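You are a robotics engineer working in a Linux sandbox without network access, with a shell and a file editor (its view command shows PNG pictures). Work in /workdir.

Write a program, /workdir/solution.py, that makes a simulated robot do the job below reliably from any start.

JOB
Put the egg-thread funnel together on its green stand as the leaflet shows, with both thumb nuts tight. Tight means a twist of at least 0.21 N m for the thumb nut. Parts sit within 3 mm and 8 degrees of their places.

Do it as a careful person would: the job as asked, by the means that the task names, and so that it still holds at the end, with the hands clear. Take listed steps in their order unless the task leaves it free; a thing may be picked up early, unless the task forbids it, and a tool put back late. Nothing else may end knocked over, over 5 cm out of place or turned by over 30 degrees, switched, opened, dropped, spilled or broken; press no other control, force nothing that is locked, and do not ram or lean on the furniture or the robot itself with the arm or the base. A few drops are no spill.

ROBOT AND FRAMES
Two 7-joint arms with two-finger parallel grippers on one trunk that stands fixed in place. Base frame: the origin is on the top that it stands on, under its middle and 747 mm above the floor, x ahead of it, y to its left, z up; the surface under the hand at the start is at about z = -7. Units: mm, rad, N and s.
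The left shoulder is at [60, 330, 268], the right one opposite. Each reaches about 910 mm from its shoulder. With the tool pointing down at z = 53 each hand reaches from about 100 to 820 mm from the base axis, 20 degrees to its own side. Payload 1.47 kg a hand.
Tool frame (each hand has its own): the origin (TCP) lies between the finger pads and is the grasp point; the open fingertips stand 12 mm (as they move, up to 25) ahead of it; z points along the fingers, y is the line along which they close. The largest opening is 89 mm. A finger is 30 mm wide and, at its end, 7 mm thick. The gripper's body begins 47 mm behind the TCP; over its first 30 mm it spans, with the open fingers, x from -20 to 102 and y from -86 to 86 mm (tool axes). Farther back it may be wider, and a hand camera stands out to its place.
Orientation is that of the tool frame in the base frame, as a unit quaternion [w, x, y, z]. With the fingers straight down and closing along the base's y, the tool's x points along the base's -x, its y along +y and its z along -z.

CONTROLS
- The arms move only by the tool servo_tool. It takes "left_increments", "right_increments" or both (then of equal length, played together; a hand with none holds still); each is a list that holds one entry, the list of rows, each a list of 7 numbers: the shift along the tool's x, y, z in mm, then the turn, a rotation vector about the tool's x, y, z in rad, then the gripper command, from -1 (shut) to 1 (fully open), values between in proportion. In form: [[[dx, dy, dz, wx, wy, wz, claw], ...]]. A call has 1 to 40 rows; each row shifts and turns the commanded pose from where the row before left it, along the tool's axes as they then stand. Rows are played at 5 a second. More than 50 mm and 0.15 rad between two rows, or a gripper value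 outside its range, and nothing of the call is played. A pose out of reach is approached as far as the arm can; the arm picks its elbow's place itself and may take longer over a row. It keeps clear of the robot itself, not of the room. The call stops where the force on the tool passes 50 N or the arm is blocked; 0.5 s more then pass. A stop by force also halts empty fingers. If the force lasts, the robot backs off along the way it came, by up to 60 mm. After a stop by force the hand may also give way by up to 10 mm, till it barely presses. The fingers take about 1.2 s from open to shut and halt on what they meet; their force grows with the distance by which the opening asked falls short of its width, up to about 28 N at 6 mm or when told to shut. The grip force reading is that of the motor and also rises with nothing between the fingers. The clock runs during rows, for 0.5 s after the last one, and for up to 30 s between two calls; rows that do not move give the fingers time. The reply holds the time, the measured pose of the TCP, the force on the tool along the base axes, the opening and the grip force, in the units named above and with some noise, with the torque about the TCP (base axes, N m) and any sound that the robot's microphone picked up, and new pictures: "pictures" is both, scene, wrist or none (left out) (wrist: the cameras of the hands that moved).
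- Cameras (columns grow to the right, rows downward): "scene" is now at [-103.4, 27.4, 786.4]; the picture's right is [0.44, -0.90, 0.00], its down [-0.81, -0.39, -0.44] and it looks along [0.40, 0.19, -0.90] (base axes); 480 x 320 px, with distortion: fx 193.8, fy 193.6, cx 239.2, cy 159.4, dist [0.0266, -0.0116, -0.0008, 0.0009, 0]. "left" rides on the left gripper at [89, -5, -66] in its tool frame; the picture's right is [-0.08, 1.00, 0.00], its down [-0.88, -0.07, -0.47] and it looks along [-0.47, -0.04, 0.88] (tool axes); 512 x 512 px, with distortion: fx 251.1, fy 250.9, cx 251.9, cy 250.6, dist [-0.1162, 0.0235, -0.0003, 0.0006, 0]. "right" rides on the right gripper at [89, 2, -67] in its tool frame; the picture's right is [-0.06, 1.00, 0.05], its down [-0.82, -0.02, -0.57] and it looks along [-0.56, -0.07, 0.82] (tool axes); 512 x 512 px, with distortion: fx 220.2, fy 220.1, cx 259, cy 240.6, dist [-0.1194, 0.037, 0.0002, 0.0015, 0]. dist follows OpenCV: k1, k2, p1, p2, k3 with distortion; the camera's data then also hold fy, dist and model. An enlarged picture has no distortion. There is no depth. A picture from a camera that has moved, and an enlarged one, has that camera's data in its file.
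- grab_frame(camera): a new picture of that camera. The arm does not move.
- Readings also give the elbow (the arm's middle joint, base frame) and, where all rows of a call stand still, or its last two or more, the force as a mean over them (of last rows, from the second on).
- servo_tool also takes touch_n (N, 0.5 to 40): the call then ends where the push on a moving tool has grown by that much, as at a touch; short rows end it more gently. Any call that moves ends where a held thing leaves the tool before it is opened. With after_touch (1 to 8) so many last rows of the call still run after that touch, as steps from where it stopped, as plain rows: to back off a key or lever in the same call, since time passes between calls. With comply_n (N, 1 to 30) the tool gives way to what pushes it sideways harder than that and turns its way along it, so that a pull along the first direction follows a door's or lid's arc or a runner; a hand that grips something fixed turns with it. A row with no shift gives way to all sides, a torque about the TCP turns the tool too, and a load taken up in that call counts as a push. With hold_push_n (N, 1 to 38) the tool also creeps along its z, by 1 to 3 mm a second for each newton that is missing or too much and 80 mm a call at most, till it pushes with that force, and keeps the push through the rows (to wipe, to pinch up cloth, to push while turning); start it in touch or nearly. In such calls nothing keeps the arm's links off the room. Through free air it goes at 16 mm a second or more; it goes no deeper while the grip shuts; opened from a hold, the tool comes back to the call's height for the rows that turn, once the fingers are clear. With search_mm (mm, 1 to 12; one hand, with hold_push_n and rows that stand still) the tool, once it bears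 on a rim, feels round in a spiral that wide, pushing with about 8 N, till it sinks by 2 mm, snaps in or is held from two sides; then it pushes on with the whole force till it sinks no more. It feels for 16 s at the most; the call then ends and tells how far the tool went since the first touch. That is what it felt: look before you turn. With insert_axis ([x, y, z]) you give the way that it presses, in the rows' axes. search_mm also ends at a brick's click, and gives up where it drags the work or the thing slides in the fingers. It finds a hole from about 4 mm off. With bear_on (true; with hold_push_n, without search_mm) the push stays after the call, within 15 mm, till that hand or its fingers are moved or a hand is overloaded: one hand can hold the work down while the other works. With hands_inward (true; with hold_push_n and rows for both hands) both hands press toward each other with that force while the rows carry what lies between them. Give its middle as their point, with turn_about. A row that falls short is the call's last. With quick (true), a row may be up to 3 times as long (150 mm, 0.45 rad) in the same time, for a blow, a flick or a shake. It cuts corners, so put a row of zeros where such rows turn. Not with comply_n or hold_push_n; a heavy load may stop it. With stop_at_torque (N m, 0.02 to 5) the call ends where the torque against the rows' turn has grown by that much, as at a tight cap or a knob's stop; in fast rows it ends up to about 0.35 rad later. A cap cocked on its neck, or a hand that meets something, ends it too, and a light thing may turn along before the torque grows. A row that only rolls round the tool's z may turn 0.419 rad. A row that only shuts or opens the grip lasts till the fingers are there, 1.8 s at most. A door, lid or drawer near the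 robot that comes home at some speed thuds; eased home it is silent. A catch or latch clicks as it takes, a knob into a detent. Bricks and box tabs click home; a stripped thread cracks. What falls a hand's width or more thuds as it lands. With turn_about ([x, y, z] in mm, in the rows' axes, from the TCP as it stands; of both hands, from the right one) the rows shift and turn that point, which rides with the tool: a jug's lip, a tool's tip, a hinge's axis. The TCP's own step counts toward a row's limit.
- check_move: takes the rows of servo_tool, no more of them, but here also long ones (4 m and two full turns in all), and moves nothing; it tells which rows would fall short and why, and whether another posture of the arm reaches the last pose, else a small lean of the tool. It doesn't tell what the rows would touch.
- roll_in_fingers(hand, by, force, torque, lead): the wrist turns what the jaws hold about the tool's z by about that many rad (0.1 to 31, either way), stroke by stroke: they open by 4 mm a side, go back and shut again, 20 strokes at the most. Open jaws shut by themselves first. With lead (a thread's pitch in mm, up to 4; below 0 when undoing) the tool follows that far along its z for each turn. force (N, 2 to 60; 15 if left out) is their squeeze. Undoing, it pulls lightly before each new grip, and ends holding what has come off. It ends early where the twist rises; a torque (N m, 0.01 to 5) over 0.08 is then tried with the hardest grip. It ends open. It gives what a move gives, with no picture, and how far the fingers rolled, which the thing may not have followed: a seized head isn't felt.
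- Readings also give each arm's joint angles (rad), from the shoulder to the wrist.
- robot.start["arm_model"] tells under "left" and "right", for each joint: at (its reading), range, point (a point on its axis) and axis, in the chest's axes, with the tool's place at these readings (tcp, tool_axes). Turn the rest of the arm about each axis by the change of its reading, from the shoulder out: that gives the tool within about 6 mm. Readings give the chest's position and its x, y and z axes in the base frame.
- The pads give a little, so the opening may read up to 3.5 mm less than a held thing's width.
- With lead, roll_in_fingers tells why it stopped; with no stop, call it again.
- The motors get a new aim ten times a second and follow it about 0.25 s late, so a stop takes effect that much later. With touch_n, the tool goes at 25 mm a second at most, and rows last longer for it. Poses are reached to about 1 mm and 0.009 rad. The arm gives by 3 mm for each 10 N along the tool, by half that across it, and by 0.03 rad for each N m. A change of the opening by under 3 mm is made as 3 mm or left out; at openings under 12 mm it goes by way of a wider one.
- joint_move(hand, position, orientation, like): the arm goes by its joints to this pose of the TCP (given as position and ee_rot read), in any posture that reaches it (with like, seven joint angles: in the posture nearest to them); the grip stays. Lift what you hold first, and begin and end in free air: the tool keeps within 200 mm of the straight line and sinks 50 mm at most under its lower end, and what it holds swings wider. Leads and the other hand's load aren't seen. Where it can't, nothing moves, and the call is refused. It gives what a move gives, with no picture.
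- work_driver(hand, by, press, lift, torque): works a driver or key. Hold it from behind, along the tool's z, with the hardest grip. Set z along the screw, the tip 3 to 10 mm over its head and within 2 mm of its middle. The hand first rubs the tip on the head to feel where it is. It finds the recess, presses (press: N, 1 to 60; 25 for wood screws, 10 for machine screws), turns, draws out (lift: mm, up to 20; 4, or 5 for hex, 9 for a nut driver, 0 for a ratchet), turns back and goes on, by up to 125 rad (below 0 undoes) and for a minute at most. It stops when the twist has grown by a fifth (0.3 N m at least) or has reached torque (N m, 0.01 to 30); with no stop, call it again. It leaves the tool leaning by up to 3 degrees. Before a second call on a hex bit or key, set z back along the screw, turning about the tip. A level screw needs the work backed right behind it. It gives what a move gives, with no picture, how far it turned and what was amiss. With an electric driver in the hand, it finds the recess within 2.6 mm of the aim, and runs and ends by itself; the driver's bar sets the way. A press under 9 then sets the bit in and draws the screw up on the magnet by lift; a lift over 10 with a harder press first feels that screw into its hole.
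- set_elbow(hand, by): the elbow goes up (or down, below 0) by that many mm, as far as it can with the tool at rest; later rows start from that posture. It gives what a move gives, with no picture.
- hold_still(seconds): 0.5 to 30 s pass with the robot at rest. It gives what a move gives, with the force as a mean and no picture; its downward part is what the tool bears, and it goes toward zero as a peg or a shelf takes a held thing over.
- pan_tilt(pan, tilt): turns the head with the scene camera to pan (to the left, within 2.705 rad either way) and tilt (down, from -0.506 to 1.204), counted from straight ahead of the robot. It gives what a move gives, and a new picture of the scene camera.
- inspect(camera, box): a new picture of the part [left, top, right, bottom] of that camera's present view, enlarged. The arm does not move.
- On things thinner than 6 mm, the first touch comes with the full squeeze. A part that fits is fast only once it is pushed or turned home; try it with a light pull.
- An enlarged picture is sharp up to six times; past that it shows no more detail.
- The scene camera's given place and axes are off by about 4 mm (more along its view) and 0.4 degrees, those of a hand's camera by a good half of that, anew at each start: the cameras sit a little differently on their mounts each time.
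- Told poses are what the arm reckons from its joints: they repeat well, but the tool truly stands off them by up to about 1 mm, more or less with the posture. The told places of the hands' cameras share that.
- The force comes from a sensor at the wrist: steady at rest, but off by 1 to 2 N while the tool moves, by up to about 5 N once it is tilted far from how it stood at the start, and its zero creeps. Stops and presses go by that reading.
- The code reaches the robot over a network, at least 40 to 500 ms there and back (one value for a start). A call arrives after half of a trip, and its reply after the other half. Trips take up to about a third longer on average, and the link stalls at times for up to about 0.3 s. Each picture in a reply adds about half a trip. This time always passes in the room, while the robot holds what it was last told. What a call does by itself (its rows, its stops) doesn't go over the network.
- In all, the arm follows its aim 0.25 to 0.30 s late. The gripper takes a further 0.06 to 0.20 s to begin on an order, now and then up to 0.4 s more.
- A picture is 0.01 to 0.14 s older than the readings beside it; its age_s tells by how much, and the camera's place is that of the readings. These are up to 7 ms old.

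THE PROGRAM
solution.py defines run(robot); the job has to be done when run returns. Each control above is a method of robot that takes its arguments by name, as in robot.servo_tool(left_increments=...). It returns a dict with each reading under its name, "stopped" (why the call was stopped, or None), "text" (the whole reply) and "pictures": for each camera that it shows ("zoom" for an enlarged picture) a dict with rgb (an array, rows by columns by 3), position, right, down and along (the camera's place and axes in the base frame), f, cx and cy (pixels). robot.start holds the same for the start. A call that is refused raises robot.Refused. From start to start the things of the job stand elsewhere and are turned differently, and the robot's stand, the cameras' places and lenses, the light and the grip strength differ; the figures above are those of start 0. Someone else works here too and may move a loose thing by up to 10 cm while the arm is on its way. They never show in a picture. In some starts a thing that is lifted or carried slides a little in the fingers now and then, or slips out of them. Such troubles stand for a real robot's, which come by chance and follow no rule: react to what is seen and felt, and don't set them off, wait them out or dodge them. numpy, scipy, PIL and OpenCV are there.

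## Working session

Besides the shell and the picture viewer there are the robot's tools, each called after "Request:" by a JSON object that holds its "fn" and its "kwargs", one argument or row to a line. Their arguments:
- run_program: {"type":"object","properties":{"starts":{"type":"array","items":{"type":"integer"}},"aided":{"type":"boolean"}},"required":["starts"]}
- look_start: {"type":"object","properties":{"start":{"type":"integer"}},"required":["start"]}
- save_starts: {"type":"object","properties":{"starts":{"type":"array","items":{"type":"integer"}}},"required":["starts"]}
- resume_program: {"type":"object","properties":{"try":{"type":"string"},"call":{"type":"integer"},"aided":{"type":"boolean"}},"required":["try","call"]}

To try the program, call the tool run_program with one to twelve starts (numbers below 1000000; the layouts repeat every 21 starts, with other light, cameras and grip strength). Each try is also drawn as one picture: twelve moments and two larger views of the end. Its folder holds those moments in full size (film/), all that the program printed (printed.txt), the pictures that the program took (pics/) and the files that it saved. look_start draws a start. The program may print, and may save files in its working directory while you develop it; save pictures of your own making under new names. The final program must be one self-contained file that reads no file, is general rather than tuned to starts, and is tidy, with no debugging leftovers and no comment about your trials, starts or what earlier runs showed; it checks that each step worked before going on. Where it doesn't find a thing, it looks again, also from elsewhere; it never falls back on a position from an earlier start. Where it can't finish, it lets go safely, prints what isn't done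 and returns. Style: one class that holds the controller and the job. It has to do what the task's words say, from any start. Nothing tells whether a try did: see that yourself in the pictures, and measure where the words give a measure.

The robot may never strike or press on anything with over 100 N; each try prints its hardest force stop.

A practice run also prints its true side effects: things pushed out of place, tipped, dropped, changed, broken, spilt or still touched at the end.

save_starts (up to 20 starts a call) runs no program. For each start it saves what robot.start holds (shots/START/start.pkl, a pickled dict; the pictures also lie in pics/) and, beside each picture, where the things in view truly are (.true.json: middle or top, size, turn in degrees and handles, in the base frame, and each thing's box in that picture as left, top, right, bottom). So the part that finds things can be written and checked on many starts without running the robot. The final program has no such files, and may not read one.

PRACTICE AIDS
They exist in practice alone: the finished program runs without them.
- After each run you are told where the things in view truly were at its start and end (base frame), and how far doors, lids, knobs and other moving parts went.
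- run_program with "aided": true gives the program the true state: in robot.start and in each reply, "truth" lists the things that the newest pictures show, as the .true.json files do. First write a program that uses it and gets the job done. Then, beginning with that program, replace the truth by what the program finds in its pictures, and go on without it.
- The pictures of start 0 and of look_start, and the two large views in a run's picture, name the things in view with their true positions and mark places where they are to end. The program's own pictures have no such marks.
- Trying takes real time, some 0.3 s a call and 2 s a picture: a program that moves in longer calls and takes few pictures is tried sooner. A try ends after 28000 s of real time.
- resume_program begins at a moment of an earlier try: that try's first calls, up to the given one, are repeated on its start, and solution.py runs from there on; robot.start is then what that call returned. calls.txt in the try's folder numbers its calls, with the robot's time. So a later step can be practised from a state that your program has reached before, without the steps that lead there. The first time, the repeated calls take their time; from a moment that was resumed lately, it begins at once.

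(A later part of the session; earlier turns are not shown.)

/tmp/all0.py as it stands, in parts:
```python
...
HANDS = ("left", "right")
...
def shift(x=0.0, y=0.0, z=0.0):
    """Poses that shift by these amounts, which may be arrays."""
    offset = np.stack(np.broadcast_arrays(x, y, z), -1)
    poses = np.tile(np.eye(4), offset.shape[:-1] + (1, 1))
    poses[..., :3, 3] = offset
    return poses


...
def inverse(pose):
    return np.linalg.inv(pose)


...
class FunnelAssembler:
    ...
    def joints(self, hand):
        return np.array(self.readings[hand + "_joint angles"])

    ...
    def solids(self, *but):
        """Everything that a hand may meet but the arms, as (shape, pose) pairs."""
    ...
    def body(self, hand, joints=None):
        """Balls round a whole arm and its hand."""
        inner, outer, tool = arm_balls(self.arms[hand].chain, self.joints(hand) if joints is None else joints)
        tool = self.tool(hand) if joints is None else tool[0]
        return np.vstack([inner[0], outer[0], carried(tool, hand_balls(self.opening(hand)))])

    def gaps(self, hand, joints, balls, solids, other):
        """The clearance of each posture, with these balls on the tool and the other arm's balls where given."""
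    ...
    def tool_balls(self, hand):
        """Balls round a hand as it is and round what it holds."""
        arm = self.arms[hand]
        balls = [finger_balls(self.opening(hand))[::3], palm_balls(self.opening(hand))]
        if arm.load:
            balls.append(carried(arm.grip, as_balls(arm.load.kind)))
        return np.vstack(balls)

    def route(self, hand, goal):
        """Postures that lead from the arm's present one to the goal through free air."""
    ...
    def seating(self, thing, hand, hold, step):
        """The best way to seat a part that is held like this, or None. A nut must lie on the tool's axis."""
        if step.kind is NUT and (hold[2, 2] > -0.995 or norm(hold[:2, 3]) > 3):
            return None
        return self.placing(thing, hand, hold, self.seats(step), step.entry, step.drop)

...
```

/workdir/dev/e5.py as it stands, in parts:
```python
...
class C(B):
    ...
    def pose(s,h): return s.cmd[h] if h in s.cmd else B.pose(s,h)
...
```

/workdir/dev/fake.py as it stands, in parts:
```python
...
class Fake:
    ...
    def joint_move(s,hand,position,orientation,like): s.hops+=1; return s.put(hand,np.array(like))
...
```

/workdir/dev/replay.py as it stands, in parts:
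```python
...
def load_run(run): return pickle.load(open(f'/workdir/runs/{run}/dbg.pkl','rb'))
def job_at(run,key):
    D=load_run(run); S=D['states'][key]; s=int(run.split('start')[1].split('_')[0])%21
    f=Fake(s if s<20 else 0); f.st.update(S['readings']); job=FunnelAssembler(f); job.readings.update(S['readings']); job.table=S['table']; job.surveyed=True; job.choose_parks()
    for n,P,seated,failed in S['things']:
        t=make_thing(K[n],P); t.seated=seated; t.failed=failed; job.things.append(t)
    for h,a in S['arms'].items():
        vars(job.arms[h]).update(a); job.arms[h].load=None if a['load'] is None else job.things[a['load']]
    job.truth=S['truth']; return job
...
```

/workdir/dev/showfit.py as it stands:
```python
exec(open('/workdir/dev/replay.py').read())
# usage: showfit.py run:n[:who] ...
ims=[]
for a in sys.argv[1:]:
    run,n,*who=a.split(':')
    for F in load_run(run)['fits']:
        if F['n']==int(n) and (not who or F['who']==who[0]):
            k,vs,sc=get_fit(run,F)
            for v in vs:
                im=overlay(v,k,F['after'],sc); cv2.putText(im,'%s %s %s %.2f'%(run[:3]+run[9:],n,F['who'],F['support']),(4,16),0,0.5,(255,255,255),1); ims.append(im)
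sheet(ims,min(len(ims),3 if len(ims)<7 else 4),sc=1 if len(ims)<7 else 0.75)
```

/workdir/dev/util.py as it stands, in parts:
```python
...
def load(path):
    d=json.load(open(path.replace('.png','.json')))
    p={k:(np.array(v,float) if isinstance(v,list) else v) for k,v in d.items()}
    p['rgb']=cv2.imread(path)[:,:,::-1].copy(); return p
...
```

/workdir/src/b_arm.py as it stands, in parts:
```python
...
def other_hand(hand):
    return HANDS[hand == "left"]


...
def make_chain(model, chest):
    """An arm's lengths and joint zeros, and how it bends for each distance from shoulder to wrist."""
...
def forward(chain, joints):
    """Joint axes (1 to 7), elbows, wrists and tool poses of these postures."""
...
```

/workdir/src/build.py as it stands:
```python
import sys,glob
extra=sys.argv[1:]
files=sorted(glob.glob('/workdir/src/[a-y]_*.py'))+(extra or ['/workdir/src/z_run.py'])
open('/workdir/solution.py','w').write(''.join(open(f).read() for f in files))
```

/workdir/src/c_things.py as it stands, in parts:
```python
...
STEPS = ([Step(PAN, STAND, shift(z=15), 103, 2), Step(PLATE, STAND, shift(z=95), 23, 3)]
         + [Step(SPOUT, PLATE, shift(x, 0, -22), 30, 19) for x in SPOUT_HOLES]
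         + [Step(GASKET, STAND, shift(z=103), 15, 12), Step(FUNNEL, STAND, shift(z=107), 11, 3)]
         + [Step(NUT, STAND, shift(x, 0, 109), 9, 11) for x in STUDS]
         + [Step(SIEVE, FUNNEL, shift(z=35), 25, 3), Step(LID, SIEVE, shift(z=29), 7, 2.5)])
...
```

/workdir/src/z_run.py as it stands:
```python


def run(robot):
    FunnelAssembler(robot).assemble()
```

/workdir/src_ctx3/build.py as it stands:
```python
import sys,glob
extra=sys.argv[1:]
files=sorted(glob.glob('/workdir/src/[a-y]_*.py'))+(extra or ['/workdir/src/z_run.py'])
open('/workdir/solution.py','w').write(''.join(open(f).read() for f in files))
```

Request:
{"fn": "run_program", "kwargs": {
  "starts": [1,2,5,9],
  "aided": true
}}

```text
start 1: the program ran to its end; ended at 177 s after 95 calls; force stops 0; side effects: fios plate is still touched; picture: runs/019_start1/film.png
truly, at the start (base frame, mm): drip pan middle [277.0, -186.0, 9.0], turned -91.0 degrees; spout plate middle [207.0, 446.0, 18.0], turned 91.0 degrees; gasket middle [318.0, 419.0, 16.0], turned 98.0 degrees; copper funnel middle [473.0, 347.0, 26.0], turned -82.0 degrees; brass spout middle [376.0, 142.0, 1.0], turned -24.0 degrees; brass spout middle [448.0, -43.0, 1.0], turned 125.0 degrees; brass spout middle [421.0, 135.0, 1.0], turned -20.0 degrees; brass spout middle [438.0, -293.0, 1.0], turned -135.0 degrees; brass spout middle [171.0, -200.0, 21.0], turned 96.0 degrees; yolk sieve middle [351.0, -98.0, 14.0], turned -89.0 degrees; funnel lid middle [348.0, -252.0, 12.0], turned -103.0 degrees; thumb nut middle [252.0, -298.0, 6.0], turned -120.0 degrees; thumb nut middle [180.0, -331.0, 6.0], turned -28.0 degrees; funnel stand middle [266.0, 102.0, 55.0], turned -98.0 degrees; leaflet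 middle [614.0, -40.0, 128.0], turned -103.0 degrees; plate rest middle [271.0, 426.0, 5.0], turned -96.0 degrees
truly, at the end (base frame, mm): drip pan middle [265.0, 101.0, 23.0], turned 82.0 degrees; spout plate middle [207.0, 446.0, 99.0], turned 91.0 degrees; gasket middle [318.0, 419.0, 16.0], turned 98.0 degrees; copper funnel middle [473.0, 347.0, 26.0], turned -82.0 degrees; brass spout middle [376.0, 142.0, 1.0], turned -24.0 degrees; brass spout middle [448.0, -43.0, 1.0], turned 125.0 degrees; brass spout middle [421.0, 135.0, 1.0], turned -20.0 degrees; brass spout middle [438.0, -293.0, 1.0], turned -135.0 degrees; brass spout middle [171.0, -200.0, 21.0], turned 96.0 degrees; yolk sieve middle [351.0, -98.0, 14.0], turned -89.0 degrees; funnel lid middle [348.0, -252.0, 12.0], turned -103.0 degrees; thumb nut middle [252.0, -298.0, 6.0], turned -120.0 degrees; thumb nut middle [180.0, -331.0, 6.0], turned -28.0 degrees; plate rest middle [271.0, 426.0, 5.0], turned -97.0 degrees; funnel stand middle [266.0, 102.0, 55.0], turned -98.0 degrees
joint_move was refused: it found no way there; nothing moved
joint_move was refused: it found no way there; nothing moved
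joint_move was refused: it found no way there; nothing moved
calls 92 clock 175.9

start 2: the program ran to its end; ended at 220 s after 115 calls; force stops 0; side effects: fios spout is still touched; picture: runs/019_start2/film.png
truly, at the start (base frame, mm): drip pan middle [423.0, 29.0, 10.0], turned 101.0 degrees; spout plate middle [237.0, 509.0, 19.0], turned 64.0 degrees; gasket middle [339.0, 480.0, 17.0], turned 78.0 degrees; copper funnel middle [487.0, 457.0, 27.0], turned -64.0 degrees; brass spout middle [514.0, 261.0, 2.0], turned 1.0 degrees; brass spout middle [403.0, 152.0, 2.0], turned -170.0 degrees; brass spout middle [186.0, -246.0, 2.0], turned 169.0 degrees; brass spout middle [115.0, -174.0, 2.0], turned 85.0 degrees; brass spout middle [482.0, -64.0, 2.0], turned 119.0 degrees; yolk sieve middle [448.0, -221.0, 15.0], turned -142.0 degrees; funnel lid middle [346.0, -45.0, 13.0], turned 79.0 degrees; thumb nut middle [221.0, -259.0, 7.0], turned -122.0 degrees; thumb nut middle [142.0, 92.0, 7.0], turned 168.0 degrees; funnel stand middle [304.0, 198.0, 56.0], turned -96.0 degrees; spout rack middle [213.0, -107.0, 15.0], turned -45.0 degrees; plate rest middle [300.0, 489.0, 6.0], turned -105.0 degrees
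truly, at the end (base frame, mm): drip pan middle [303.0, 198.0, 24.0], turned -96.0 degrees; spout plate middle [304.0, 197.0, 96.0], turned 84.0 degrees; gasket middle [339.0, 480.0, 17.0], turned 78.0 degrees; copper funnel middle [487.0, 457.0, 27.0], turned -64.0 degrees; brass spout middle [514.0, 261.0, 2.0], turned 1.0 degrees; brass spout middle [403.0, 153.0, 232.0], turned -169.0 degrees; brass spout middle [186.0, -246.0, 2.0], turned 169.0 degrees; brass spout middle [115.0, -174.0, 2.0], turned 85.0 degrees; brass spout middle [482.0, -64.0, 2.0], turned 119.0 degrees; yolk sieve middle [448.0, -221.0, 15.0], turned -142.0 degrees; funnel lid middle [346.0, -45.0, 13.0], turned 79.0 degrees; thumb nut middle [221.0, -259.0, 7.0], turned -122.0 degrees; thumb nut middle [142.0, 92.0, 7.0], turned 168.0 degrees; funnel stand middle [304.0, 198.0, 56.0], turned -96.0 degrees; leaflet middle [649.0, 56.0, 130.0], turned -95.0 degrees; spout rack middle [213.0, -107.0, 15.0], turned -45.0 degrees
joint_move was refused: it found no way there; nothing moved
joint_move was refused: it found no way there; nothing moved
joint_move was refused: it found no way there; nothing moved
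calls 112 clock 218.9

start 5: the program ran to its end; ended at 934 s after 398 calls; force stops 0; side effects: none; picture: runs/019_start5/film.png
truly, at the start (base frame, mm): drip pan middle [352.0, -204.0, 4.0], turned 78.0 degrees; gasket middle [215.0, 526.0, 11.0], turned 91.0 degrees; copper funnel middle [409.0, 485.0, 21.0], turned -78.0 degrees; brass spout middle [376.0, 251.0, -3.0], turned 117.0 degrees; brass spout middle [527.0, -64.0, -3.0], turned -47.0 degrees; brass spout middle [138.0, 133.0, -3.0], turned -54.0 degrees; brass spout middle [375.0, 209.0, -3.0], turned 89.0 degrees; brass spout middle [536.0, 22.0, -3.0], turned -142.0 degrees; yolk sieve middle [405.0, 30.0, 9.0], turned -66.0 degrees; funnel lid middle [334.0, -5.0, 7.0], turned 105.0 degrees; thumb nut middle [127.0, -38.0, 1.0], turned -134.0 degrees; thumb nut middle [419.0, 161.0, 1.0], turned -73.0 degrees; leaflet middle [630.0, 312.0, 124.0], turned -83.0 degrees; spout rack middle [248.0, -38.0, 9.0], turned -86.0 degrees; funnel stand middle [263.0, 229.0, 50.0], turned -86.0 degrees; plate rest middle [173.0, 524.0, 0.0], turned -84.0 degrees
truly, at the end (base frame, mm): drip pan middle [263.0, 230.0, 18.0], turned 94.0 degrees; spout plate middle [264.0, 228.0, 90.0], turned -86.0 degrees; gasket middle [216.0, 526.0, 11.0], turned 91.0 degrees; copper funnel middle [264.0, 228.0, 124.0], turned -86.0 degrees; yolk sieve middle [264.0, 228.0, 147.0], turned -85.0 degrees; funnel lid middle [265.0, 229.0, 174.0], turned 95.0 degrees; thumb nut middle [271.0, 123.0, 111.0], turned -76.0 degrees; thumb nut middle [256.0, 335.0, 111.0], turned 45.0 degrees; plate rest middle [173.0, 524.0, 0.0], turned -84.0 degrees
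the thumb nut isn't where it was
None ['chest axes: [[1.0, 0.0, 0.0], [0.0, 1.0, 0.0], [0.0, 0.0, 1.0]]', 'head pan, tilt: [0.599, 1.1]', 'fingers rolled: 19.024', 'strokes: 7'] [ 0.2 -2.2  6.7] [ 1.7 -0.8 -1.   2.7 -0.7  1.1 -3.1]
None ['chest axes: [[1.0, 0.0, 0.0], [0.0, 1.0, 0.0], [0.0, 0.0, 1.0]]', 'head pan, tilt: [0.599, 1.1]', 'fingers rolled: 15.708', 'strokes: 6'] [ 0.4 -1.9  3.6] [ 1.8 -0.9 -1.   2.7 -0.8  1.1 -3.1]
the twist at the wrist rose to the torque asked for ['head pan, tilt: [0.599, 1.1]', 'fingers rolled: 3.438', 'strokes: 4', 'stopped: the twist at the wrist rose to the torque asked for'] [ 0.4 -2.4  2.7] [ 0.8 -0.5 -0.1  2.8 -0.   0.8  0. ]
None ['chest axes: [[1.0, 0.0, 0.0], [0.0, 1.0, 0.0], [0.0, 0.0, 1.0]]', 'head pan, tilt: [0.599, 1.1]', 'fingers rolled: 18.675', 'strokes: 7'] [ 0.6 -0.8  7.7] [ 0.7 -1.4 -0.8  3.  -0.8  1.5 -3.1]
None ['chest axes: [[1.0, 0.0, 0.0], [0.0, 1.0, 0.0], [0.0, 0.0, 1.0]]', 'head pan, tilt: [0.599, 1.1]', 'fingers rolled: 15.708', 'strokes: 6'] [ 1.3 -0.4  5.1] [ 0.8 -1.4 -0.8  3.  -0.8  1.5 -3.1]
the twist at the wrist rose to the torque asked for ['head pan, tilt: [0.599, 1.1]', 'fingers rolled: 3.194', 'strokes: 4', 'stopped: the twist at the wrist rose to the torque asked for'] [ 0.5 -0.4  4.5] [ 0.1 -1.  -0.2  3.  -0.1  1.1 -0.7]
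calls 398 clock 934.2

start 9: the program ran to its end; ended at 124 s after 62 calls; force stops 0; side effects: fios pan is still touched; picture: runs/019_start9/film.png
truly, at the start (base frame, mm): drip pan middle [228.0, -340.0, 8.0], turned 100.0 degrees; spout plate middle [207.0, 518.0, 17.0], turned 66.0 degrees; gasket middle [302.0, 498.0, 15.0], turned 81.0 degrees; copper funnel middle [451.0, 388.0, 25.0], turned 71.0 degrees; brass spout middle [163.0, 171.0, 1.0], turned -36.0 degrees; brass spout middle [452.0, -185.0, 1.0], turned -108.0 degrees; brass spout middle [113.0, -92.0, 1.0], turned -27.0 degrees; brass spout middle [418.0, -234.0, 1.0], turned -7.0 degrees; brass spout middle [342.0, -157.0, 1.0], turned -70.0 degrees; yolk sieve middle [400.0, -53.0, 13.0], turned -54.0 degrees; funnel lid middle [444.0, 162.0, 11.0], turned 115.0 degrees; thumb nut middle [95.0, -189.0, 5.0], turned -25.0 degrees; thumb nut middle [508.0, -97.0, 5.0], turned -11.0 degrees; leaflet middle [667.0, 162.0, 128.0], turned -100.0 degrees; funnel stand middle [298.0, 203.0, 54.0], turned -94.0 degrees; spout rack middle [258.0, -90.0, 13.0], turned -87.0 degrees
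truly, at the end (base frame, mm): drip pan middle [229.0, -341.0, 89.0], turned 100.0 degrees; spout plate middle [207.0, 518.0, 17.0], turned 66.0 degrees; gasket middle [302.0, 498.0, 15.0], turned 81.0 degrees; copper funnel middle [451.0, 388.0, 25.0], turned 71.0 degrees; brass spout middle [163.0, 171.0, 1.0], turned -36.0 degrees; brass spout middle [452.0, -185.0, 1.0], turned -108.0 degrees; brass spout middle [113.0, -92.0, 1.0], turned -27.0 degrees; brass spout middle [418.0, -234.0, 1.0], turned -7.0 degrees; brass spout middle [342.0, -157.0, 1.0], turned -70.0 degrees; yolk sieve middle [400.0, -53.0, 13.0], turned -54.0 degrees; funnel lid middle [444.0, 162.0, 11.0], turned 115.0 degrees; thumb nut middle [95.0, -189.0, 5.0], turned -25.0 degrees; thumb nut middle [508.0, -97.0, 5.0], turned -11.0 degrees; spout rack middle [258.0, -90.0, 13.0], turned -87.0 degrees
joint_move was refused: it found no way there; nothing moved
joint_move was refused: it found no way there; nothing moved
joint_move was refused: it found no way there; nothing moved
calls 59 clock 123.3
```

```bash
cd /workdir; cat runs/019_start5/log.txt | grep -v do_step | sed 's/stopped in row \([0-9]*\) (.*): the force on the tool changed.*/touch \1/' | cut -c1-160
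```

```text
45 calibrate -5.0 t 82
45 feel_table -7.747773768923463 t 82
49   STOP servo_tool touch 8
50 calibrate -8.193326832439077 t 126
50 pick drip pan [ 352.2 -203.5    4.8] right p17 c3.9 t 126
53   fit sight drip pan sup 0.88 moved [ 0.6 -1.1 -0.1] [ 0. -0.  0.] err [ 0.8 -0.6  0.6] tilt 0.0/0
55   fit sight drip pan sup 0.79 moved [ 0.2 -0.2 -0.3] [ 0. -0.  0.] err [ 1.  -0.8  0.3] tilt 0.1/0
60 seat drip pan p17 ^0 t 142
63   fit sight_load drip pan sup 0.83 moved [ 0.6 -0.1 -0. ] [0.  0.  0.1] err [ 1.  -0.6  0.1] tilt 0.2/0
69   fit sight_host stand sup 0.69 moved [ 0.8 -0.2 -0.3] [0.  0.  0.1] err [ 0.7 -0.5  0.7] tilt 0.1/0
71   STOP servo_tool touch 40
71 let_go 54.0 t 164
74   fit sight_host stand sup 0.53 moved [ 0.2 -0.5 -0.4] [ 0.   0.  -0.1] err [ 0.9 -1.   0.3] tilt 0.1/0
74   fit check_seat drip pan sup 0.87 moved [-0.7  1.  -0.7] [ 0.4 -0.1  0.2] err [0.2 0.  0.6] tilt 0.5/0
74 pick spout plate [109.9 529.6  13.9] left p-8 c3.6 t 166
80   fit sight spout plate sup 0.87 moved [ 0.3 -0.6  0.1] [ 0. -0. -0.] err [ 0.2 -0.   1. ] tilt 0.0/0
82   fit sight spout plate sup 0.86 moved [0.3 0.1 0.2] [ 0. -0. -0.] err [0.5 0.1 1.2] tilt 0.0/0
87 seat spout plate p-8 ^0 t 188
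91   fit sight_load spout plate sup 0.72 moved [-0.8  0.6 -0.3] [ 0.1  0.1 -0.1] err [-0.4  1.   1.4] tilt 0.2/0
97   fit sight_host stand sup 0.56 moved [-1.   1.   0.1] [-0.  -0.  -0.2] err [-0.1  0.   0.4] tilt 0.1/0
99   STOP servo_tool touch 13
99 let_go 55.9 t 205
102   fit sight_host stand sup 0.48 moved [0.9 0.1 0.6] [ 0.   0.  -0.4] err [0.8 0.1 1. ] tilt 0.1/0
102   fit check_seat spout plate sup 0.75 moved [-0.3 -0.2  0.4] [-0.1  0.1  0.4] err [-0.5  0.8  1.4] tilt 0.1/0
102 pick spout [138.1 133.6  -2.7] left p17 c6.1 t 208
106   fit sight spout sup 0.63 moved [-0.6 -1.3 -0.1] [-0.   0.   1.6] err [-0.4 -0.7  0.2] tilt 79.4/79
108   fit sight spout sup 0.66 moved [ 0.1 -0.3 -0.1] [-0.   0.  -0.2] err [-0.3 -1.   0.1] tilt 79.3/79
113 seat spout p-62 ^16 t 226
116   fit sight_load spout sup 0.81 moved [ 0.1 -0.8 -0.1] [1.1 0.6 0.5] err [ 0.4 -0.8  1.3] tilt 1.4/1
122   fit sight_host spout plate sup 0.81 moved [ 1.  -0.8 -0.3] [0.  0.  0.2] err [0.5 0.1 1.1] tilt 0.1/0
124 let_go 15.2 t 241
127   fit sight_host spout plate sup 0.83 moved [0.1 0.1 0.1] [ 0.  0. -0.] err [0.6 0.2 1.2] tilt 0.1/0
128   fit check_seat spout sup 0.87 moved [-0.8 -0.5  0.1] [ 0.3 -0.8 -0. ] err [ 0.4 -0.4  0.8] tilt 0.7/0
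128 pick spout [535.9  22.7  -2.7] left p48 c6.1 t 244
133   fit sight spout sup 0.58 moved [-1.   0.1 -0.2] [ 0.   0.  -0.6] err [-1.1  0.9  0.1] tilt 79.4/79
135   fit sight spout sup 0.64 moved [-0.  -0.3 -0.2] [0.  0.  0.2] err [-1.2  0.6 -0. ] tilt 79.3/79
140 seat spout p-31 ^12 t 262
144   fit sight_load spout sup 0.78 moved [-1.1 -0.6 -0.5] [ 1.1 -0.6  0.9] err [-0.5 -0.9  1.1] tilt 1.1/1
150   fit sight_host spout plate sup 0.79 moved [-0.6 -0.3  0.2] [ 0.  -0.  -0.1] err [-0.  -0.1  1.4] tilt 0.1/0
152 let_go 15.2 t 278
155   fit sight_host spout plate sup 0.77 moved [0.2 0.2 0.1] [ 0.  -0.   0.1] err [0.1 0.1 1.5] tilt 0.1/0
156   fit check_seat spout sup 0.86 moved [-1.5 -0.2 -1.2] [-0.2 -1.3  0. ] err [-2.  -0.2 -0.2] tilt 1.2/0
156 pick spout [375.1 209.1  -2.7] left p48 c5.0 t 281
159   fit sight spout sup 0.64 moved [ 1.2 -0.1 -0.2] [ 0.   0.  -0.2] err [ 1.3 -0.   0.1] tilt 79.4/79
161   fit sight spout sup 0.68 moved [ 0.1 -0.1 -0.1] [ 0.   0.  -0.2] err [ 1.4 -0.1  0. ] tilt 79.4/79
166 seat spout p-31 ^12 t 298
169   fit sight_load spout sup 0.84 moved [-0.5 -0.3 -0.3] [ 0.8 -0.8  0.8] err [-0.7 -0.1  0.8] tilt 1.4/2
175   fit sight_host spout plate sup 0.75 moved [-0.3 -0.  -0.2] [ 0.   0.  -0.1] err [-0.2  0.   1.3] tilt 0.1/0
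177 let_go 15.2 t 314
180   fit sight_host spout plate sup 0.70 moved [ 0.1 -0.1  0.2] [-0. -0.  0.] err [-0.1 -0.1  1.5] tilt 0.1/0
181   fit check_seat spout sup 0.90 moved [-1.5  0.5 -1. ] [-0.8 -1.2  0. ] err [-1.6  0.4 -0. ] tilt 1.4/0
181 pick spout [376.  251.3  -2.7] left p48 c4.6 t 317
184   fit sight spout sup 0.61 moved [ 0.9  0.7 -0.2] [-0.   0.   0.7] err [0.9 1.  0.1] tilt 79.4/79
186   fit sight spout sup 0.66 moved [-0.1 -0.1 -0.2] [-0.  0. -0.] err [ 0.8  0.9 -0.1] tilt 79.4/79
191 seat spout p-31 ^12 t 334
194   fit sight_load spout sup 0.86 moved [ 0.1 -0.7 -0.1] [1.1 0.2 0.8] err [ 0.1 -0.3  1.1] tilt 1.3/2
200   fit sight_host spout plate sup 0.77 moved [ 0.3 -0.  -0.1] [-0.  -0.   0.1] err [ 0.2 -0.1  1.3] tilt 0.1/0
202 let_go 15.2 t 349
205   fit sight_host spout plate sup 0.74 moved [ 0.1  0.1 -0. ] [ 0. -0. -0.] err [0.3 0.  1.3] tilt 0.1/0
206   fit check_seat spout sup 0.84 moved [-1.5 -0.5 -1. ] [ 0.3 -1.3 -0. ] err [-1.5 -0.4 -0.2] tilt 1.3/0
206 pick spout [526.9 -63.9  -2.7] left p56 c5.5 t 352
209   fit sight spout sup 0.64 moved [-0.2 -2.  -0.1] [ 0.  -0.  -0.1] err [-0.3 -1.9  0.2] tilt 79.4/79
211   fit sight spout sup 0.68 moved [-0.2  0.1 -0.2] [ 0.  -0.  -0.3] err [-0.5 -1.8 -0. ] tilt 79.4/79
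216 seat spout p-23 ^9 t 368
218   fit sight_load spout sup 0.87 moved [-0.9  0.1 -0.3] [ 0.6 -1.   0.8] err [-0.8  0.1  0.7] tilt 1.2/1
224   fit sight_host spout plate sup 0.72 moved [-0.5 -0.   0. ] [ 0.   0.  -0.1] err [-0.2 -0.   1.4] tilt 0.1/0
226 let_go 15.2 t 383
229   fit sight_host spout plate sup 0.75 moved [ 0.2 -0.   0.1] [ 0.  0. -0.] err [ 0.  -0.   1.5] tilt 0.1/0
230   fit check_seat spout sup 0.90 moved [-1.5  0.8 -1.1] [-1.  -1.2  0. ] err [-1.2  0.9 -0.2] tilt 1.4/0
230 pick gasket [215.  526.5  11.7] left p-8 c2.7 t 386
234   fit sight gasket sup 0.82 moved [ 0.4 -0.2  0. ] [ 0.   0.  -0.2] err [0.5 0.3 0.7] tilt 0.0/0
236   fit sight gasket sup 0.84 moved [ 0.4 -0.2  0.3] [ 0. -0.  0.] err [0.8 0.1 1. ] tilt 0.0/0
241 seat gasket p-8 ^8 t 403
244   fit sight_load gasket sup 0.13 moved [-1.2 -0.6 -0.6] [ 1.5 -0.1  1.9] err [  47.5 -298.2  130. ] tilt 1.7/0
250   fit sight_host stand sup 0.66 moved [-1.2  0.8  0. ] [-0.   0.   0.3] err [0.1 0.1 1.1] tilt 0.2/0
252 let_go 52.4 t 417
255   fit sight_host stand sup 0.76 moved [ 0.3 -0.3  0.2] [-0.  -0.   0.1] err [ 0.4 -0.2  1.3] tilt 0.2/0
255   fit check_seat gasket sup 0.51 moved [ 0.4 -0.4 -3.7] [-0.2 -0.1  0.1] err [  47.9 -297.8   82.5] tilt 0.0/0
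255 pick funnel [409.3 485.3  21.9] left p0 c0.7 t 420
258   fit sight funnel sup 0.83 moved [-0.5  0.2  0.1] [ 0. -0. -0.] err [-0.1  0.5  0.9] tilt 0.1/0
260   fit sight funnel sup 0.77 moved [ 0.2 -0.2  0.2] [-0. -0.  0.] err [0.1 0.3 1.1] tilt 0.1/0
265 seat funnel p-0 ^0 t 434
267   fit sight_load funnel sup 0.72 moved [-0.8 -0.  -0.1] [-0.1  0.1 -0. ] err [-0.8  0.4  1.5] tilt 0.2/0
273   fit sight_host stand sup 0.66 moved [-0.3  0.5  0.1] [-0.   0.   0.1] err [0.1 0.3 1.4] tilt 0.2/0
275 let_go 44.8 t 448
278   fit sight_host stand sup 0.86 moved [-0.1 -0.1  0. ] [ 0.  -0.  -0.2] err [0.  0.2 1.4] tilt 0.2/0
278   fit check_seat funnel sup 0.73 moved [ 0.4 -0.4 -4. ] [-0.2 -0.2  0.1] err [-0.5  0.5  1.3] tilt 0.1/0
278 pick thumb nut [418.7 161.    1.8] left p0 c0.7 t 451
282   fit sight thumb nut sup 0.48 moved [ 0.2 -0.8  0.2] [-0.  0.  0.] err [-0.1 -0.8  1. ] tilt 0.0/0
284   fit sight thumb nut sup 0.01 moved [-0.3 -0.   0. ] [-0.  0.  0.] err [-46.4 -39.8   1. ] tilt 0.0/0
284   ERROR pick the thumb nut isn't where it was
291   fit candidates thumb nut sup 0.84 moved [-1.   1.3  0.1] [ 0.  0. -0.] err [-1.1  0.5  0.9] tilt 0.0/0
291   fit candidates thumb nut sup 0.36 moved [-4.7  3.7  0.3] [-0. -0. -0.] err [-168.8 -103.1    1.1] tilt 0.0/0
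291 pick thumb nut [127.1 -37.6   1.8] left p-0 c2.4 t 473
296   fit sight thumb nut sup 0.59 moved [-0.   0.5  0.1] [ 0. -0. -0.] err [0.  0.9 0.9] tilt 0.0/0
298   fit sight thumb nut sup 0.59 moved [-0.5 -0.3  0.4] [ 0. -0. -0.] err [-0.4  0.6  1.3] tilt 0.0/0
303 seat thumb nut p-0 ^0 t 493
305   fit sight_load thumb nut sup 0.64 moved [-0.8 -0.7  0.8] [1.3 0.7 0. ] err [-0.5 -0.8  1.9] tilt 1.7/0
311   fit sight_host stand sup 0.81 moved [-0.3  0.3  0.1] [ 0.  -0.   0.1] err [-0.3  0.5  1.4] tilt 0.2/0
313   STOP servo_tool touch 4
316   STOP roll_in_fingers the twist at the wrist rose to the torque asked for
316 let_go 43.7 t 668
319   fit sight_host stand sup 0.76 moved [-0.1  0.  -0. ] [-0.   0.   0.3] err [-0.4  0.6  1.4] tilt 0.2/0
320   fit check_seat thumb nut sup 0.69 moved [ 0.4 -1.2  2.5] [ 0.6 -0.   0. ] err [ 0.2 -0.5  2.6] tilt 0.8/0
320 pick thumb nut [481.9 215.5   1.8] left p0 c2.1 t 670
323   fit sight thumb nut sup 0.58 moved [ 0.3 -0.1  0.1] [-0. -0. -0.] err [-0.8  0.4  0.9] tilt 0.0/0
325   fit sight thumb nut sup 0.58 moved [0.  0.2 0.5] [ 0. -0.  0.] err [-0.7  0.6  1.4] tilt 0.0/0
330 seat thumb nut p0 ^0 t 687
333   fit sight_load thumb nut sup 0.70 moved [-0.3 -1.1  0.1] [0.9 1.2 0. ] err [-0.5 -0.9  2.1] tilt 1.6/0
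339   fit sight_host stand sup 0.78 moved [ 0.1 -0.9  0.2] [-0.   0.  -0.2] err [-0.3 -0.3  1.6] tilt 0.1/0
341   STOP servo_tool touch 4
344   STOP roll_in_fingers the twist at the wrist rose to the torque asked for
344 let_go 43.7 t 862
347   fit sight_host stand sup 0.89 moved [-0.1  0.1 -0. ] [-0.   0.  -0.1] err [-0.4 -0.2  1.5] tilt 0.1/0
348   fit check_seat thumb nut sup 0.74 moved [ 0.6 -0.6  2.2] [0.5 0.2 0. ] err [-0.5 -1.3  3. ] tilt 0.6/0
348 pick sieve [404.9  29.9   9.8] left p-0 c1.2 t 865
351   fit sight sieve sup 0.80 moved [-0.6 -0.1  0.1] [ 0.   0.  -0.1] err [-0.7 -0.2  0.9] tilt 0.0/0
353   fit sight sieve sup 0.74 moved [0.1 0.1 0.2] [ 0.   0.  -0.1] err [-0.6 -0.1  1.1] tilt 0.0/0
358 seat sieve p0 ^0 t 880
361   fit sight_load sieve sup 0.82 moved [-0.8 -0.3 -0.3] [-0. -0.  0.] err [-0.7  1.1  0.6] tilt 0.3/0
367   fit sight_host funnel sup 0.76 moved [ 0.1  0.5 -0. ] [-0. -0.  0.] err [-0.9  0.7  1.4] tilt 0.2/0
369 let_go 50.2 t 894
372   fit sight_host funnel sup 0.66 moved [0.2 0.3 0.1] [-0. -0.  0.] err [-0.7  0.9  1.6] tilt 0.2/0
372   fit check_seat sieve sup 0.86 moved [ 0.4 -0.4 -0.2] [-0.   0.2  0.1] err [-0.3  0.6  1.4] tilt 0.1/0
372 pick lid [333.9  -4.4   7.6] left p0 c0.8 t 898
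375   fit sight lid sup 0.77 moved [-0.6 -1.4  0. ] [ 0.  -0.  -0.1] err [-0.7 -0.8  0.7] tilt 0.0/0
377   fit sight lid sup 0.68 moved [-0.6  0.1 -0.1] [ 0.  -0.  -0.3] err [-1.3 -0.7  0.6] tilt 0.0/0
382 seat lid p0 ^0 t 913
385   fit sight_load lid sup 0.68 moved [ 0.8 -0.7  0.3] [-0.1 -0.2  0.2] err [-0.8 -0.3  1.2] tilt 0.1/0
391   fit sight_host sieve sup 0.82 moved [ 0.  -0.6 -0.2] [ 0.  -0.   0.1] err [-0.3 -0.   1.2] tilt 0.1/0
393 let_go 20.1 t 927
396   fit sight_host sieve sup 0.86 moved [ 0.4 -0.4  0. ] [-0.  0. -0.] err [ 0.1 -0.5  1.2] tilt 0.1/0
396   fit check_seat lid sup 0.74 moved [ 0.2  0.7 -0.3] [ 0.3 -0.3  0.2] err [-0.6 -0.7  0.9] tilt 0.4/0
```

```bash
cd /workdir; export OMP_NUM_THREADS=1 OPENBLAS_NUM_THREADS=1
cat > /tmp/t.py <<'EOF'
exec(open('/workdir/dev/replay.py').read())
for run,si in (('019_start1',1),('019_start2',2),('019_start9',0)):
    D=load_run(run); key=[k for k in D['states'] if k[1]=='error'][0]; job=job_at(run,key)
    h=[h for h in HANDS if job.arms[h].load][0]; th=job.arms[h].load
    m=job.seating(th,h,inverse(job.arms[h].grip),STEPS[si]); print(run,h,'now',job.joints(h),'other',job.joints(other_hand(h)))
    room=job.tool_balls(h),job.solids(),job.body(other_hand(h))
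    R=job.route(h,m.joints[-1]); print(R, job.gaps(h,R,*room)); print(forward(job.arms[h].chain,R)[3][:,:3,3])
    print(open(f'/workdir/runs/{run}/calls.txt').read().split('\n')[-8:])
EOF
python /tmp/t.py; python dev/showfit.py 019_start5:236 019_start5:244 019_start5:255:check_seat 019_start5:320 019_start5:305 019_start5:144
```

```text
019_start1 left now [-0.08 -0.35 -0.26  2.75  2.8  -0.71 -1.62] other [-1.54 -0.85 -0.03  2.15 -0.02  1.84  0.04]
[[-0.08 -0.35 -0.26  2.75  2.8  -0.71 -1.62]
 [ 0.63 -0.65  0.11  2.62  0.21  1.1  -1.08]
 [ 0.7  -0.56  0.07  2.77  0.2   0.85 -1.08]] [60.   60.   32.78]
[[207.19 444.15 112.76]
 [266.8  103.26 231.69]
 [266.8  103.26 161.69]]
['86 168.3 s servo_tool', '87 168.4 s grab_frame', '88 169.3 s servo_tool', '89 171.1 s servo_tool', '90 173.0 s servo_tool', '91 174.2 s servo_tool', '92 175.9 s servo_tool', '']
019_start2 left now [ 0.38 -0.11  0.22  2.06 -0.23  1.46  2.45] other [-1.54 -0.85 -0.03  2.15 -0.02  1.84  0.04]
[[ 0.38 -0.11  0.22  2.06 -0.23  1.46  2.45]
 [-0.2   0.83  0.21  1.72  0.35  2.3  -2.8 ]] [60. 30.]
[[400.1  164.63 256.75]
 [330.58 249.47 168.13]]
['106 208.8 s inspect', '107 209.8 s servo_tool', '108 211.7 s servo_tool', '109 213.2 s servo_tool', '110 215.3 s servo_tool', '111 217.0 s servo_tool', '112 218.9 s joint_move', '']
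019_start9 right now [ 0.72 -0.26 -0.17  2.79  2.68 -0.78 -0.83] other [-1.54 -0.85 -0.03  2.15 -0.02  1.84  0.04]
[[ 0.72 -0.26 -0.17  2.79  2.68 -0.78 -0.83]
 [ 1.25  0.25 -0.14  1.99  0.24  0.64 -0.56]] [42.97 41.37]
[[ 228.2  -336.84  107.02]
 [ 298.64  198.61  174.05]]
['53 115.7 s servo_tool', '54 115.8 s grab_frame', '55 116.7 s servo_tool', '56 118.5 s servo_tool', '57 120.5 s servo_tool', '58 121.7 s servo_tool', '59 123.3 s servo_tool', '']
```

View /tmp/a.png

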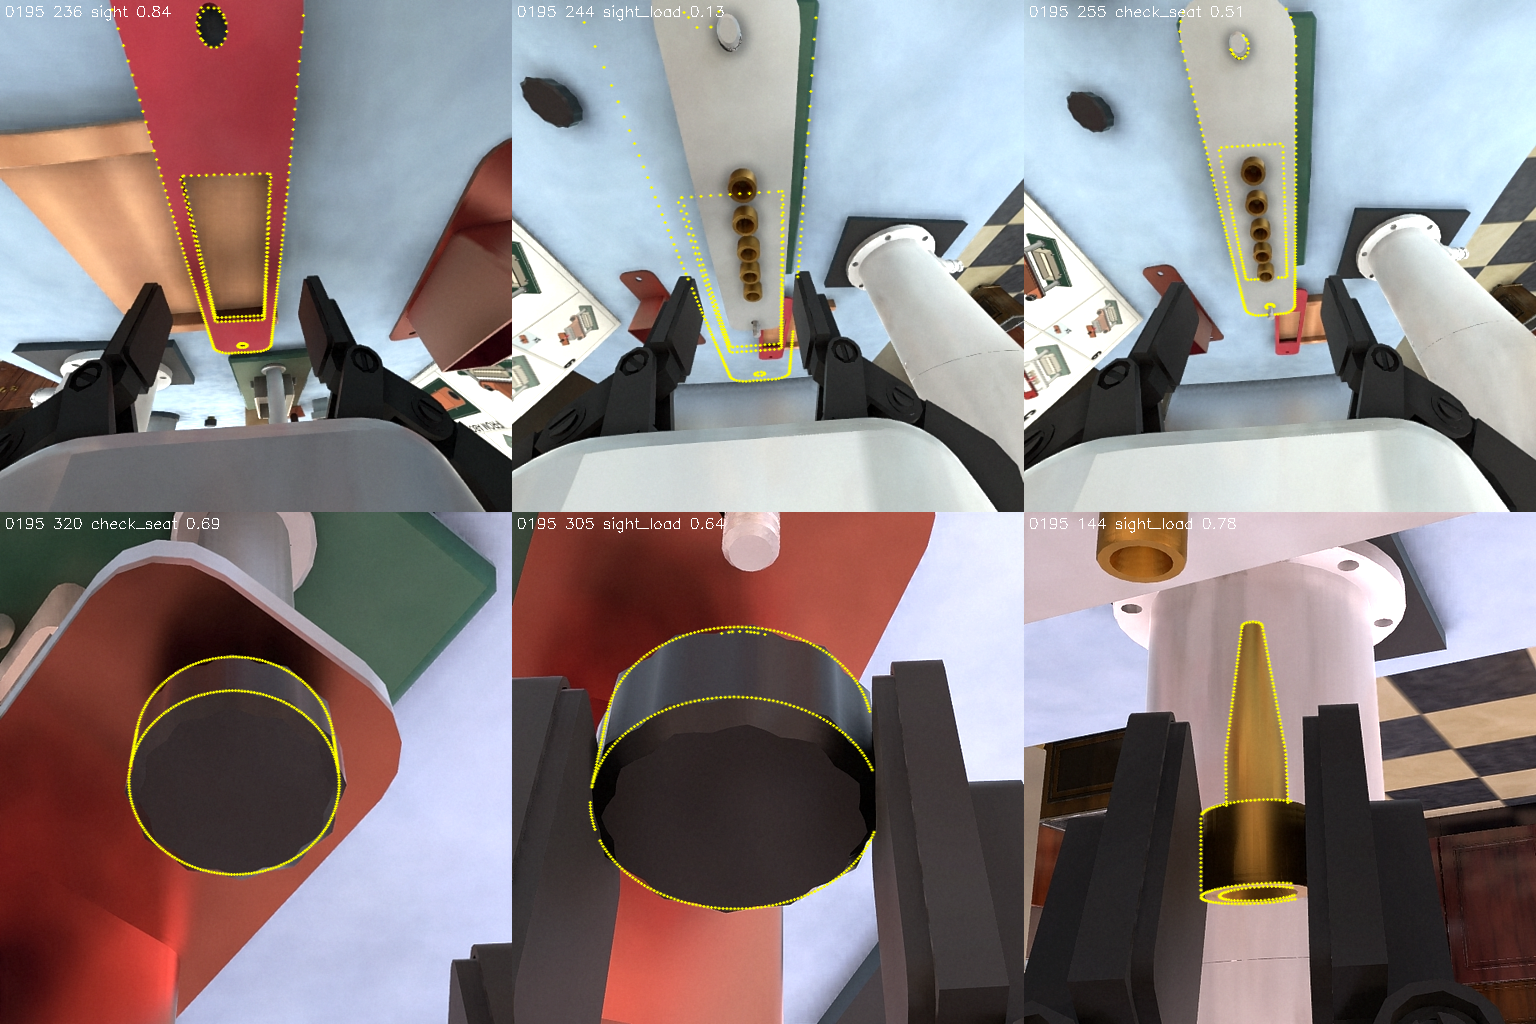

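```bash
cd /workdir; export OMP_NUM_THREADS=1 OPENBLAS_NUM_THREADS=1
cat > dev/e8.py <<'EOF'


def run(robot):
    np.set_printoptions(precision=2,suppress=True,linewidth=200)
    chain=make_chain(MODEL['left'],np.array(CHEST))
    def jm(q,like=True,dz=0):
        q=np.array(q,float); pose=shift(z=dz)@forward(chain,q)[3][0]
        try:
            r=robot.joint_move(hand='left',position=pose[:3,3].tolist(),orientation=np.roll(Rotation.from_matrix(pose[:3,:3]).as_quat(),1).tolist(),**({'like':q.tolist()} if like else {}))
            print(q,dz,'->',np.array(r['left_joint angles']),r['stopped'],r['clock']); return True
        except robot.Refused as e: print(q,dz,'refused',e)
    a=np.array([0.38,-0.11,0.22,2.06,-0.23,1.46,2.45]); b=np.array([-0.2,0.83,0.21,1.72,0.35,2.3,-2.8])
    if jm(b): jm(a)
    if jm(b,False): jm(a)
    if jm(b,dz=60): jm(a)
    for k in (1/3,2/3,1): jm(a+k*(b-a))
EOF
python - <<'EOF'
import pickle
s=pickle.load(open('/workdir/shots/2/start.pkl','rb'))
open('/tmp/model.py','w').write('\nMODEL=%r\nCHEST=%r\n'%(s['arm_model'],s['chest position']))
EOF
python src/build.py /tmp/model.py dev/e8.py
```

```text
(no output)
```

Request:
{"fn": "resume_program", "kwargs": {
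  "try": "019_start2",
  "call": 112
}}

```text
start 2: the program ran to its end; ended at 233 s after 7 calls; force stops 0; side effects: fios spout is still touched; picture: runs/020_start2/film.png
truly, at the start (base frame, mm): drip pan middle [423.0, 29.0, 10.0], turned 101.0 degrees; spout plate middle [237.0, 509.0, 19.0], turned 64.0 degrees; gasket middle [339.0, 480.0, 17.0], turned 78.0 degrees; copper funnel middle [487.0, 457.0, 27.0], turned -64.0 degrees; brass spout middle [514.0, 261.0, 2.0], turned 1.0 degrees; brass spout middle [403.0, 152.0, 2.0], turned -170.0 degrees; brass spout middle [186.0, -246.0, 2.0], turned 169.0 degrees; brass spout middle [115.0, -174.0, 2.0], turned 85.0 degrees; brass spout middle [482.0, -64.0, 2.0], turned 119.0 degrees; yolk sieve middle [448.0, -221.0, 15.0], turned -142.0 degrees; funnel lid middle [346.0, -45.0, 13.0], turned 79.0 degrees; thumb nut middle [221.0, -259.0, 7.0], turned -122.0 degrees; thumb nut middle [142.0, 92.0, 7.0], turned 168.0 degrees; funnel stand middle [304.0, 198.0, 56.0], turned -96.0 degrees; spout rack middle [213.0, -107.0, 15.0], turned -45.0 degrees; plate rest middle [300.0, 489.0, 6.0], turned -105.0 degrees
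truly, at the end (base frame, mm): drip pan middle [303.0, 198.0, 24.0], turned -96.0 degrees; spout plate middle [304.0, 197.0, 96.0], turned 84.0 degrees; gasket middle [339.0, 480.0, 17.0], turned 78.0 degrees; copper funnel middle [487.0, 457.0, 27.0], turned -64.0 degrees; brass spout middle [514.0, 261.0, 2.0], turned 1.0 degrees; brass spout middle [309.0, 242.0, 153.0], turned -86.0 degrees; brass spout middle [186.0, -246.0, 2.0], turned 169.0 degrees; brass spout middle [115.0, -174.0, 2.0], turned 85.0 degrees; brass spout middle [482.0, -64.0, 2.0], turned 119.0 degrees; yolk sieve middle [448.0, -221.0, 15.0], turned -142.0 degrees; funnel lid middle [346.0, -45.0, 13.0], turned 79.0 degrees; thumb nut middle [221.0, -259.0, 7.0], turned -122.0 degrees; thumb nut middle [142.0, 92.0, 7.0], turned 168.0 degrees; funnel stand middle [304.0, 198.0, 56.0], turned -96.0 degrees; plate rest middle [300.0, 489.0, 6.0], turned -105.0 degrees; leaflet middle [649.0, 56.0, 130.0], turned -95.0 degrees
[-0.2   0.83  0.21  1.72  0.35  2.3  -2.8 ] 0 refused it found no way there; nothing moved
[-0.2   0.83  0.21  1.72  0.35  2.3  -2.8 ] 0 -> [ 0.69  1.12 -0.86  1.63  0.46  2.61  2.68] None 221.6
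[ 0.38 -0.11  0.22  2.06 -0.23  1.46  2.45] 0 -> [ 0.4  -0.11  0.2   2.06 -0.23  1.46  2.45] None 224.1
[-0.2   0.83  0.21  1.72  0.35  2.3  -2.8 ] 60 refused it found no way there; nothing moved
[ 0.19  0.2   0.22  1.95 -0.04  1.74  0.7 ] 0 -> [ 0.23  0.21  0.17  1.94 -0.03  1.74  0.69] None 227.2
[-0.01  0.52  0.21  1.83  0.16  2.02 -1.05] 0 -> [-0.02  0.52  0.23  1.83  0.15  2.02 -1.04] None 230.0
[-0.2   0.83  0.21  1.72  0.35  2.3  -2.8 ] 0 -> [-0.19  0.83  0.19  1.72  0.35  2.3  -2.81] None 232.9
```

```bash
cd /workdir; export OMP_NUM_THREADS=1 OPENBLAS_NUM_THREADS=1
python - <<'EOF'
import pickle
s=pickle.load(open('/workdir/shots/9/start.pkl','rb'))
open('/tmp/model.py','w').write('\nMODEL=%r\nCHEST=%r\n'%(s['arm_model'],s['chest position']))
t=open('dev/e8.py').read().replace('left','right')
t=t[:t.index('    a=np')]+'''    a=np.array([0.72,-0.26,-0.17,2.79,2.68,-0.78,-0.83]); b=np.array([1.25,0.25,-0.14,1.99,0.24,0.64,-0.56])
    for k in (0.5,0.45,0.55,0.3,0.7,1,0.15):
        print(k,forward(chain,a+k*(b-a))[3][0][:3,3],end=' ')
        if jm(a+k*(b-a)): jm(a)
'''
open('dev/e8.py','w').write(t)
EOF
python src/build.py /tmp/model.py dev/e8.py
```

```text
(no output)
```

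Request:
{"fn": "resume_program", "kwargs": {
  "try": "019_start9",
  "call": 59
}}

```text
start 9: the program ran to its end; ended at 129 s after 9 calls; force stops 0; side effects: fios pan is still touched; picture: runs/021_start9/film.png
truly, at the start (base frame, mm): drip pan middle [228.0, -340.0, 8.0], turned 100.0 degrees; spout plate middle [207.0, 518.0, 17.0], turned 66.0 degrees; gasket middle [302.0, 498.0, 15.0], turned 81.0 degrees; copper funnel middle [451.0, 388.0, 25.0], turned 71.0 degrees; brass spout middle [163.0, 171.0, 1.0], turned -36.0 degrees; brass spout middle [452.0, -185.0, 1.0], turned -108.0 degrees; brass spout middle [113.0, -92.0, 1.0], turned -27.0 degrees; brass spout middle [418.0, -234.0, 1.0], turned -7.0 degrees; brass spout middle [342.0, -157.0, 1.0], turned -70.0 degrees; yolk sieve middle [400.0, -53.0, 13.0], turned -54.0 degrees; funnel lid middle [444.0, 162.0, 11.0], turned 115.0 degrees; thumb nut middle [95.0, -189.0, 5.0], turned -25.0 degrees; thumb nut middle [508.0, -97.0, 5.0], turned -11.0 degrees; leaflet middle [667.0, 162.0, 128.0], turned -100.0 degrees; funnel stand middle [298.0, 203.0, 54.0], turned -94.0 degrees; spout rack middle [258.0, -90.0, 13.0], turned -87.0 degrees
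truly, at the end (base frame, mm): drip pan middle [228.0, -342.0, 90.0], turned 100.0 degrees; gasket middle [302.0, 498.0, 15.0], turned 81.0 degrees; copper funnel middle [451.0, 388.0, 25.0], turned 71.0 degrees; brass spout middle [163.0, 171.0, 1.0], turned -36.0 degrees; brass spout middle [452.0, -185.0, 1.0], turned -108.0 degrees; brass spout middle [113.0, -92.0, 1.0], turned -27.0 degrees; brass spout middle [418.0, -234.0, 1.0], turned -7.0 degrees; brass spout middle [342.0, -157.0, 1.0], turned -70.0 degrees; yolk sieve middle [400.0, -53.0, 13.0], turned -54.0 degrees; funnel lid middle [444.0, 162.0, 11.0], turned 115.0 degrees; thumb nut middle [95.0, -189.0, 5.0], turned -25.0 degrees; thumb nut middle [508.0, -97.0, 5.0], turned -11.0 degrees; spout rack middle [258.0, -90.0, 13.0], turned -87.0 degrees
0.5 [476.27 -12.21 197.2 ] [ 0.98 -0.01 -0.16  2.39  1.46 -0.07 -0.7 ] 0 refused it found no way there; nothing moved
0.45 [479.05 -54.68 188.63] [ 0.96 -0.03 -0.16  2.43  1.58 -0.14 -0.71] 0 refused it found no way there; nothing moved
0.55 [467.59  28.14 203.74] [ 1.01  0.02 -0.15  2.35  1.34  0.   -0.68] 0 refused it found no way there; nothing moved
0.3 [ 447.07 -182.84  155.23] [ 0.88 -0.11 -0.16  2.55  1.95 -0.35 -0.75] 0 -> [ 0.73 -0.1  -0.02  2.54  1.98 -0.34 -0.78] None 125.2
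[ 0.72 -0.26 -0.17  2.79  2.68 -0.78 -0.83] 0 -> [ 0.7  -0.26 -0.15  2.79  2.68 -0.78 -0.83] None 126.8
0.7 [415.58 127.05 209.19] [ 1.09  0.1  -0.15  2.23  0.97  0.21 -0.64] 0 refused it found no way there; nothing moved
1 [300.05 197.34 171.1 ] [ 1.25  0.25 -0.14  1.99  0.24  0.64 -0.56] 0 refused it found no way there; nothing moved
0.15 [ 356.32 -285.92  122.53] [ 0.8  -0.18 -0.17  2.67  2.31 -0.57 -0.79] 0 -> [ 0.78 -0.18 -0.14  2.67  2.33 -0.56 -0.81] None 128.1
[ 0.72 -0.26 -0.17  2.79  2.68 -0.78 -0.83] 0 -> [ 0.77 -0.27 -0.21  2.79  2.67 -0.79 -0.81] None 129.4
```

```bash
cd /workdir; export OMP_NUM_THREADS=1 OPENBLAS_NUM_THREADS=1
python - <<'EOF'
t=open('dev/e8.py').read()
t=t[:t.index('    for k in (0.5')]+'''    jm(a+0.3*(b-a))
    for k in (0.85,0.7,0.55,0.45,0.4,0.36):
        print(k,forward(chain,a+k*(b-a))[3][0][:3,3],end=' ')
        if jm(a+k*(b-a)): jm(a+0.3*(b-a))
    c=np.array([0.6,-0.3,0,2.3,3.0,-0.5,0]); jm(c)
    for q in ([0.6,-0.3,0,2.3,3.0,0.5,0],[0.6,-0.3,0,2.3,3.0,0.0,0],[0.6,-0.3,0,2.3,1.5,-0.5,0],[0.6,-0.3,0,2.3,0,-0.5,0],[0.6,-0.3,0,2.3,0,0.5,0],[0.6,-0.3,0,2.3,0,1.1,0]): jm(q)
'''
open('dev/e8.py','w').write(t)
EOF
python src/build.py /tmp/model.py dev/e8.py
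```

```text
(no output)
```

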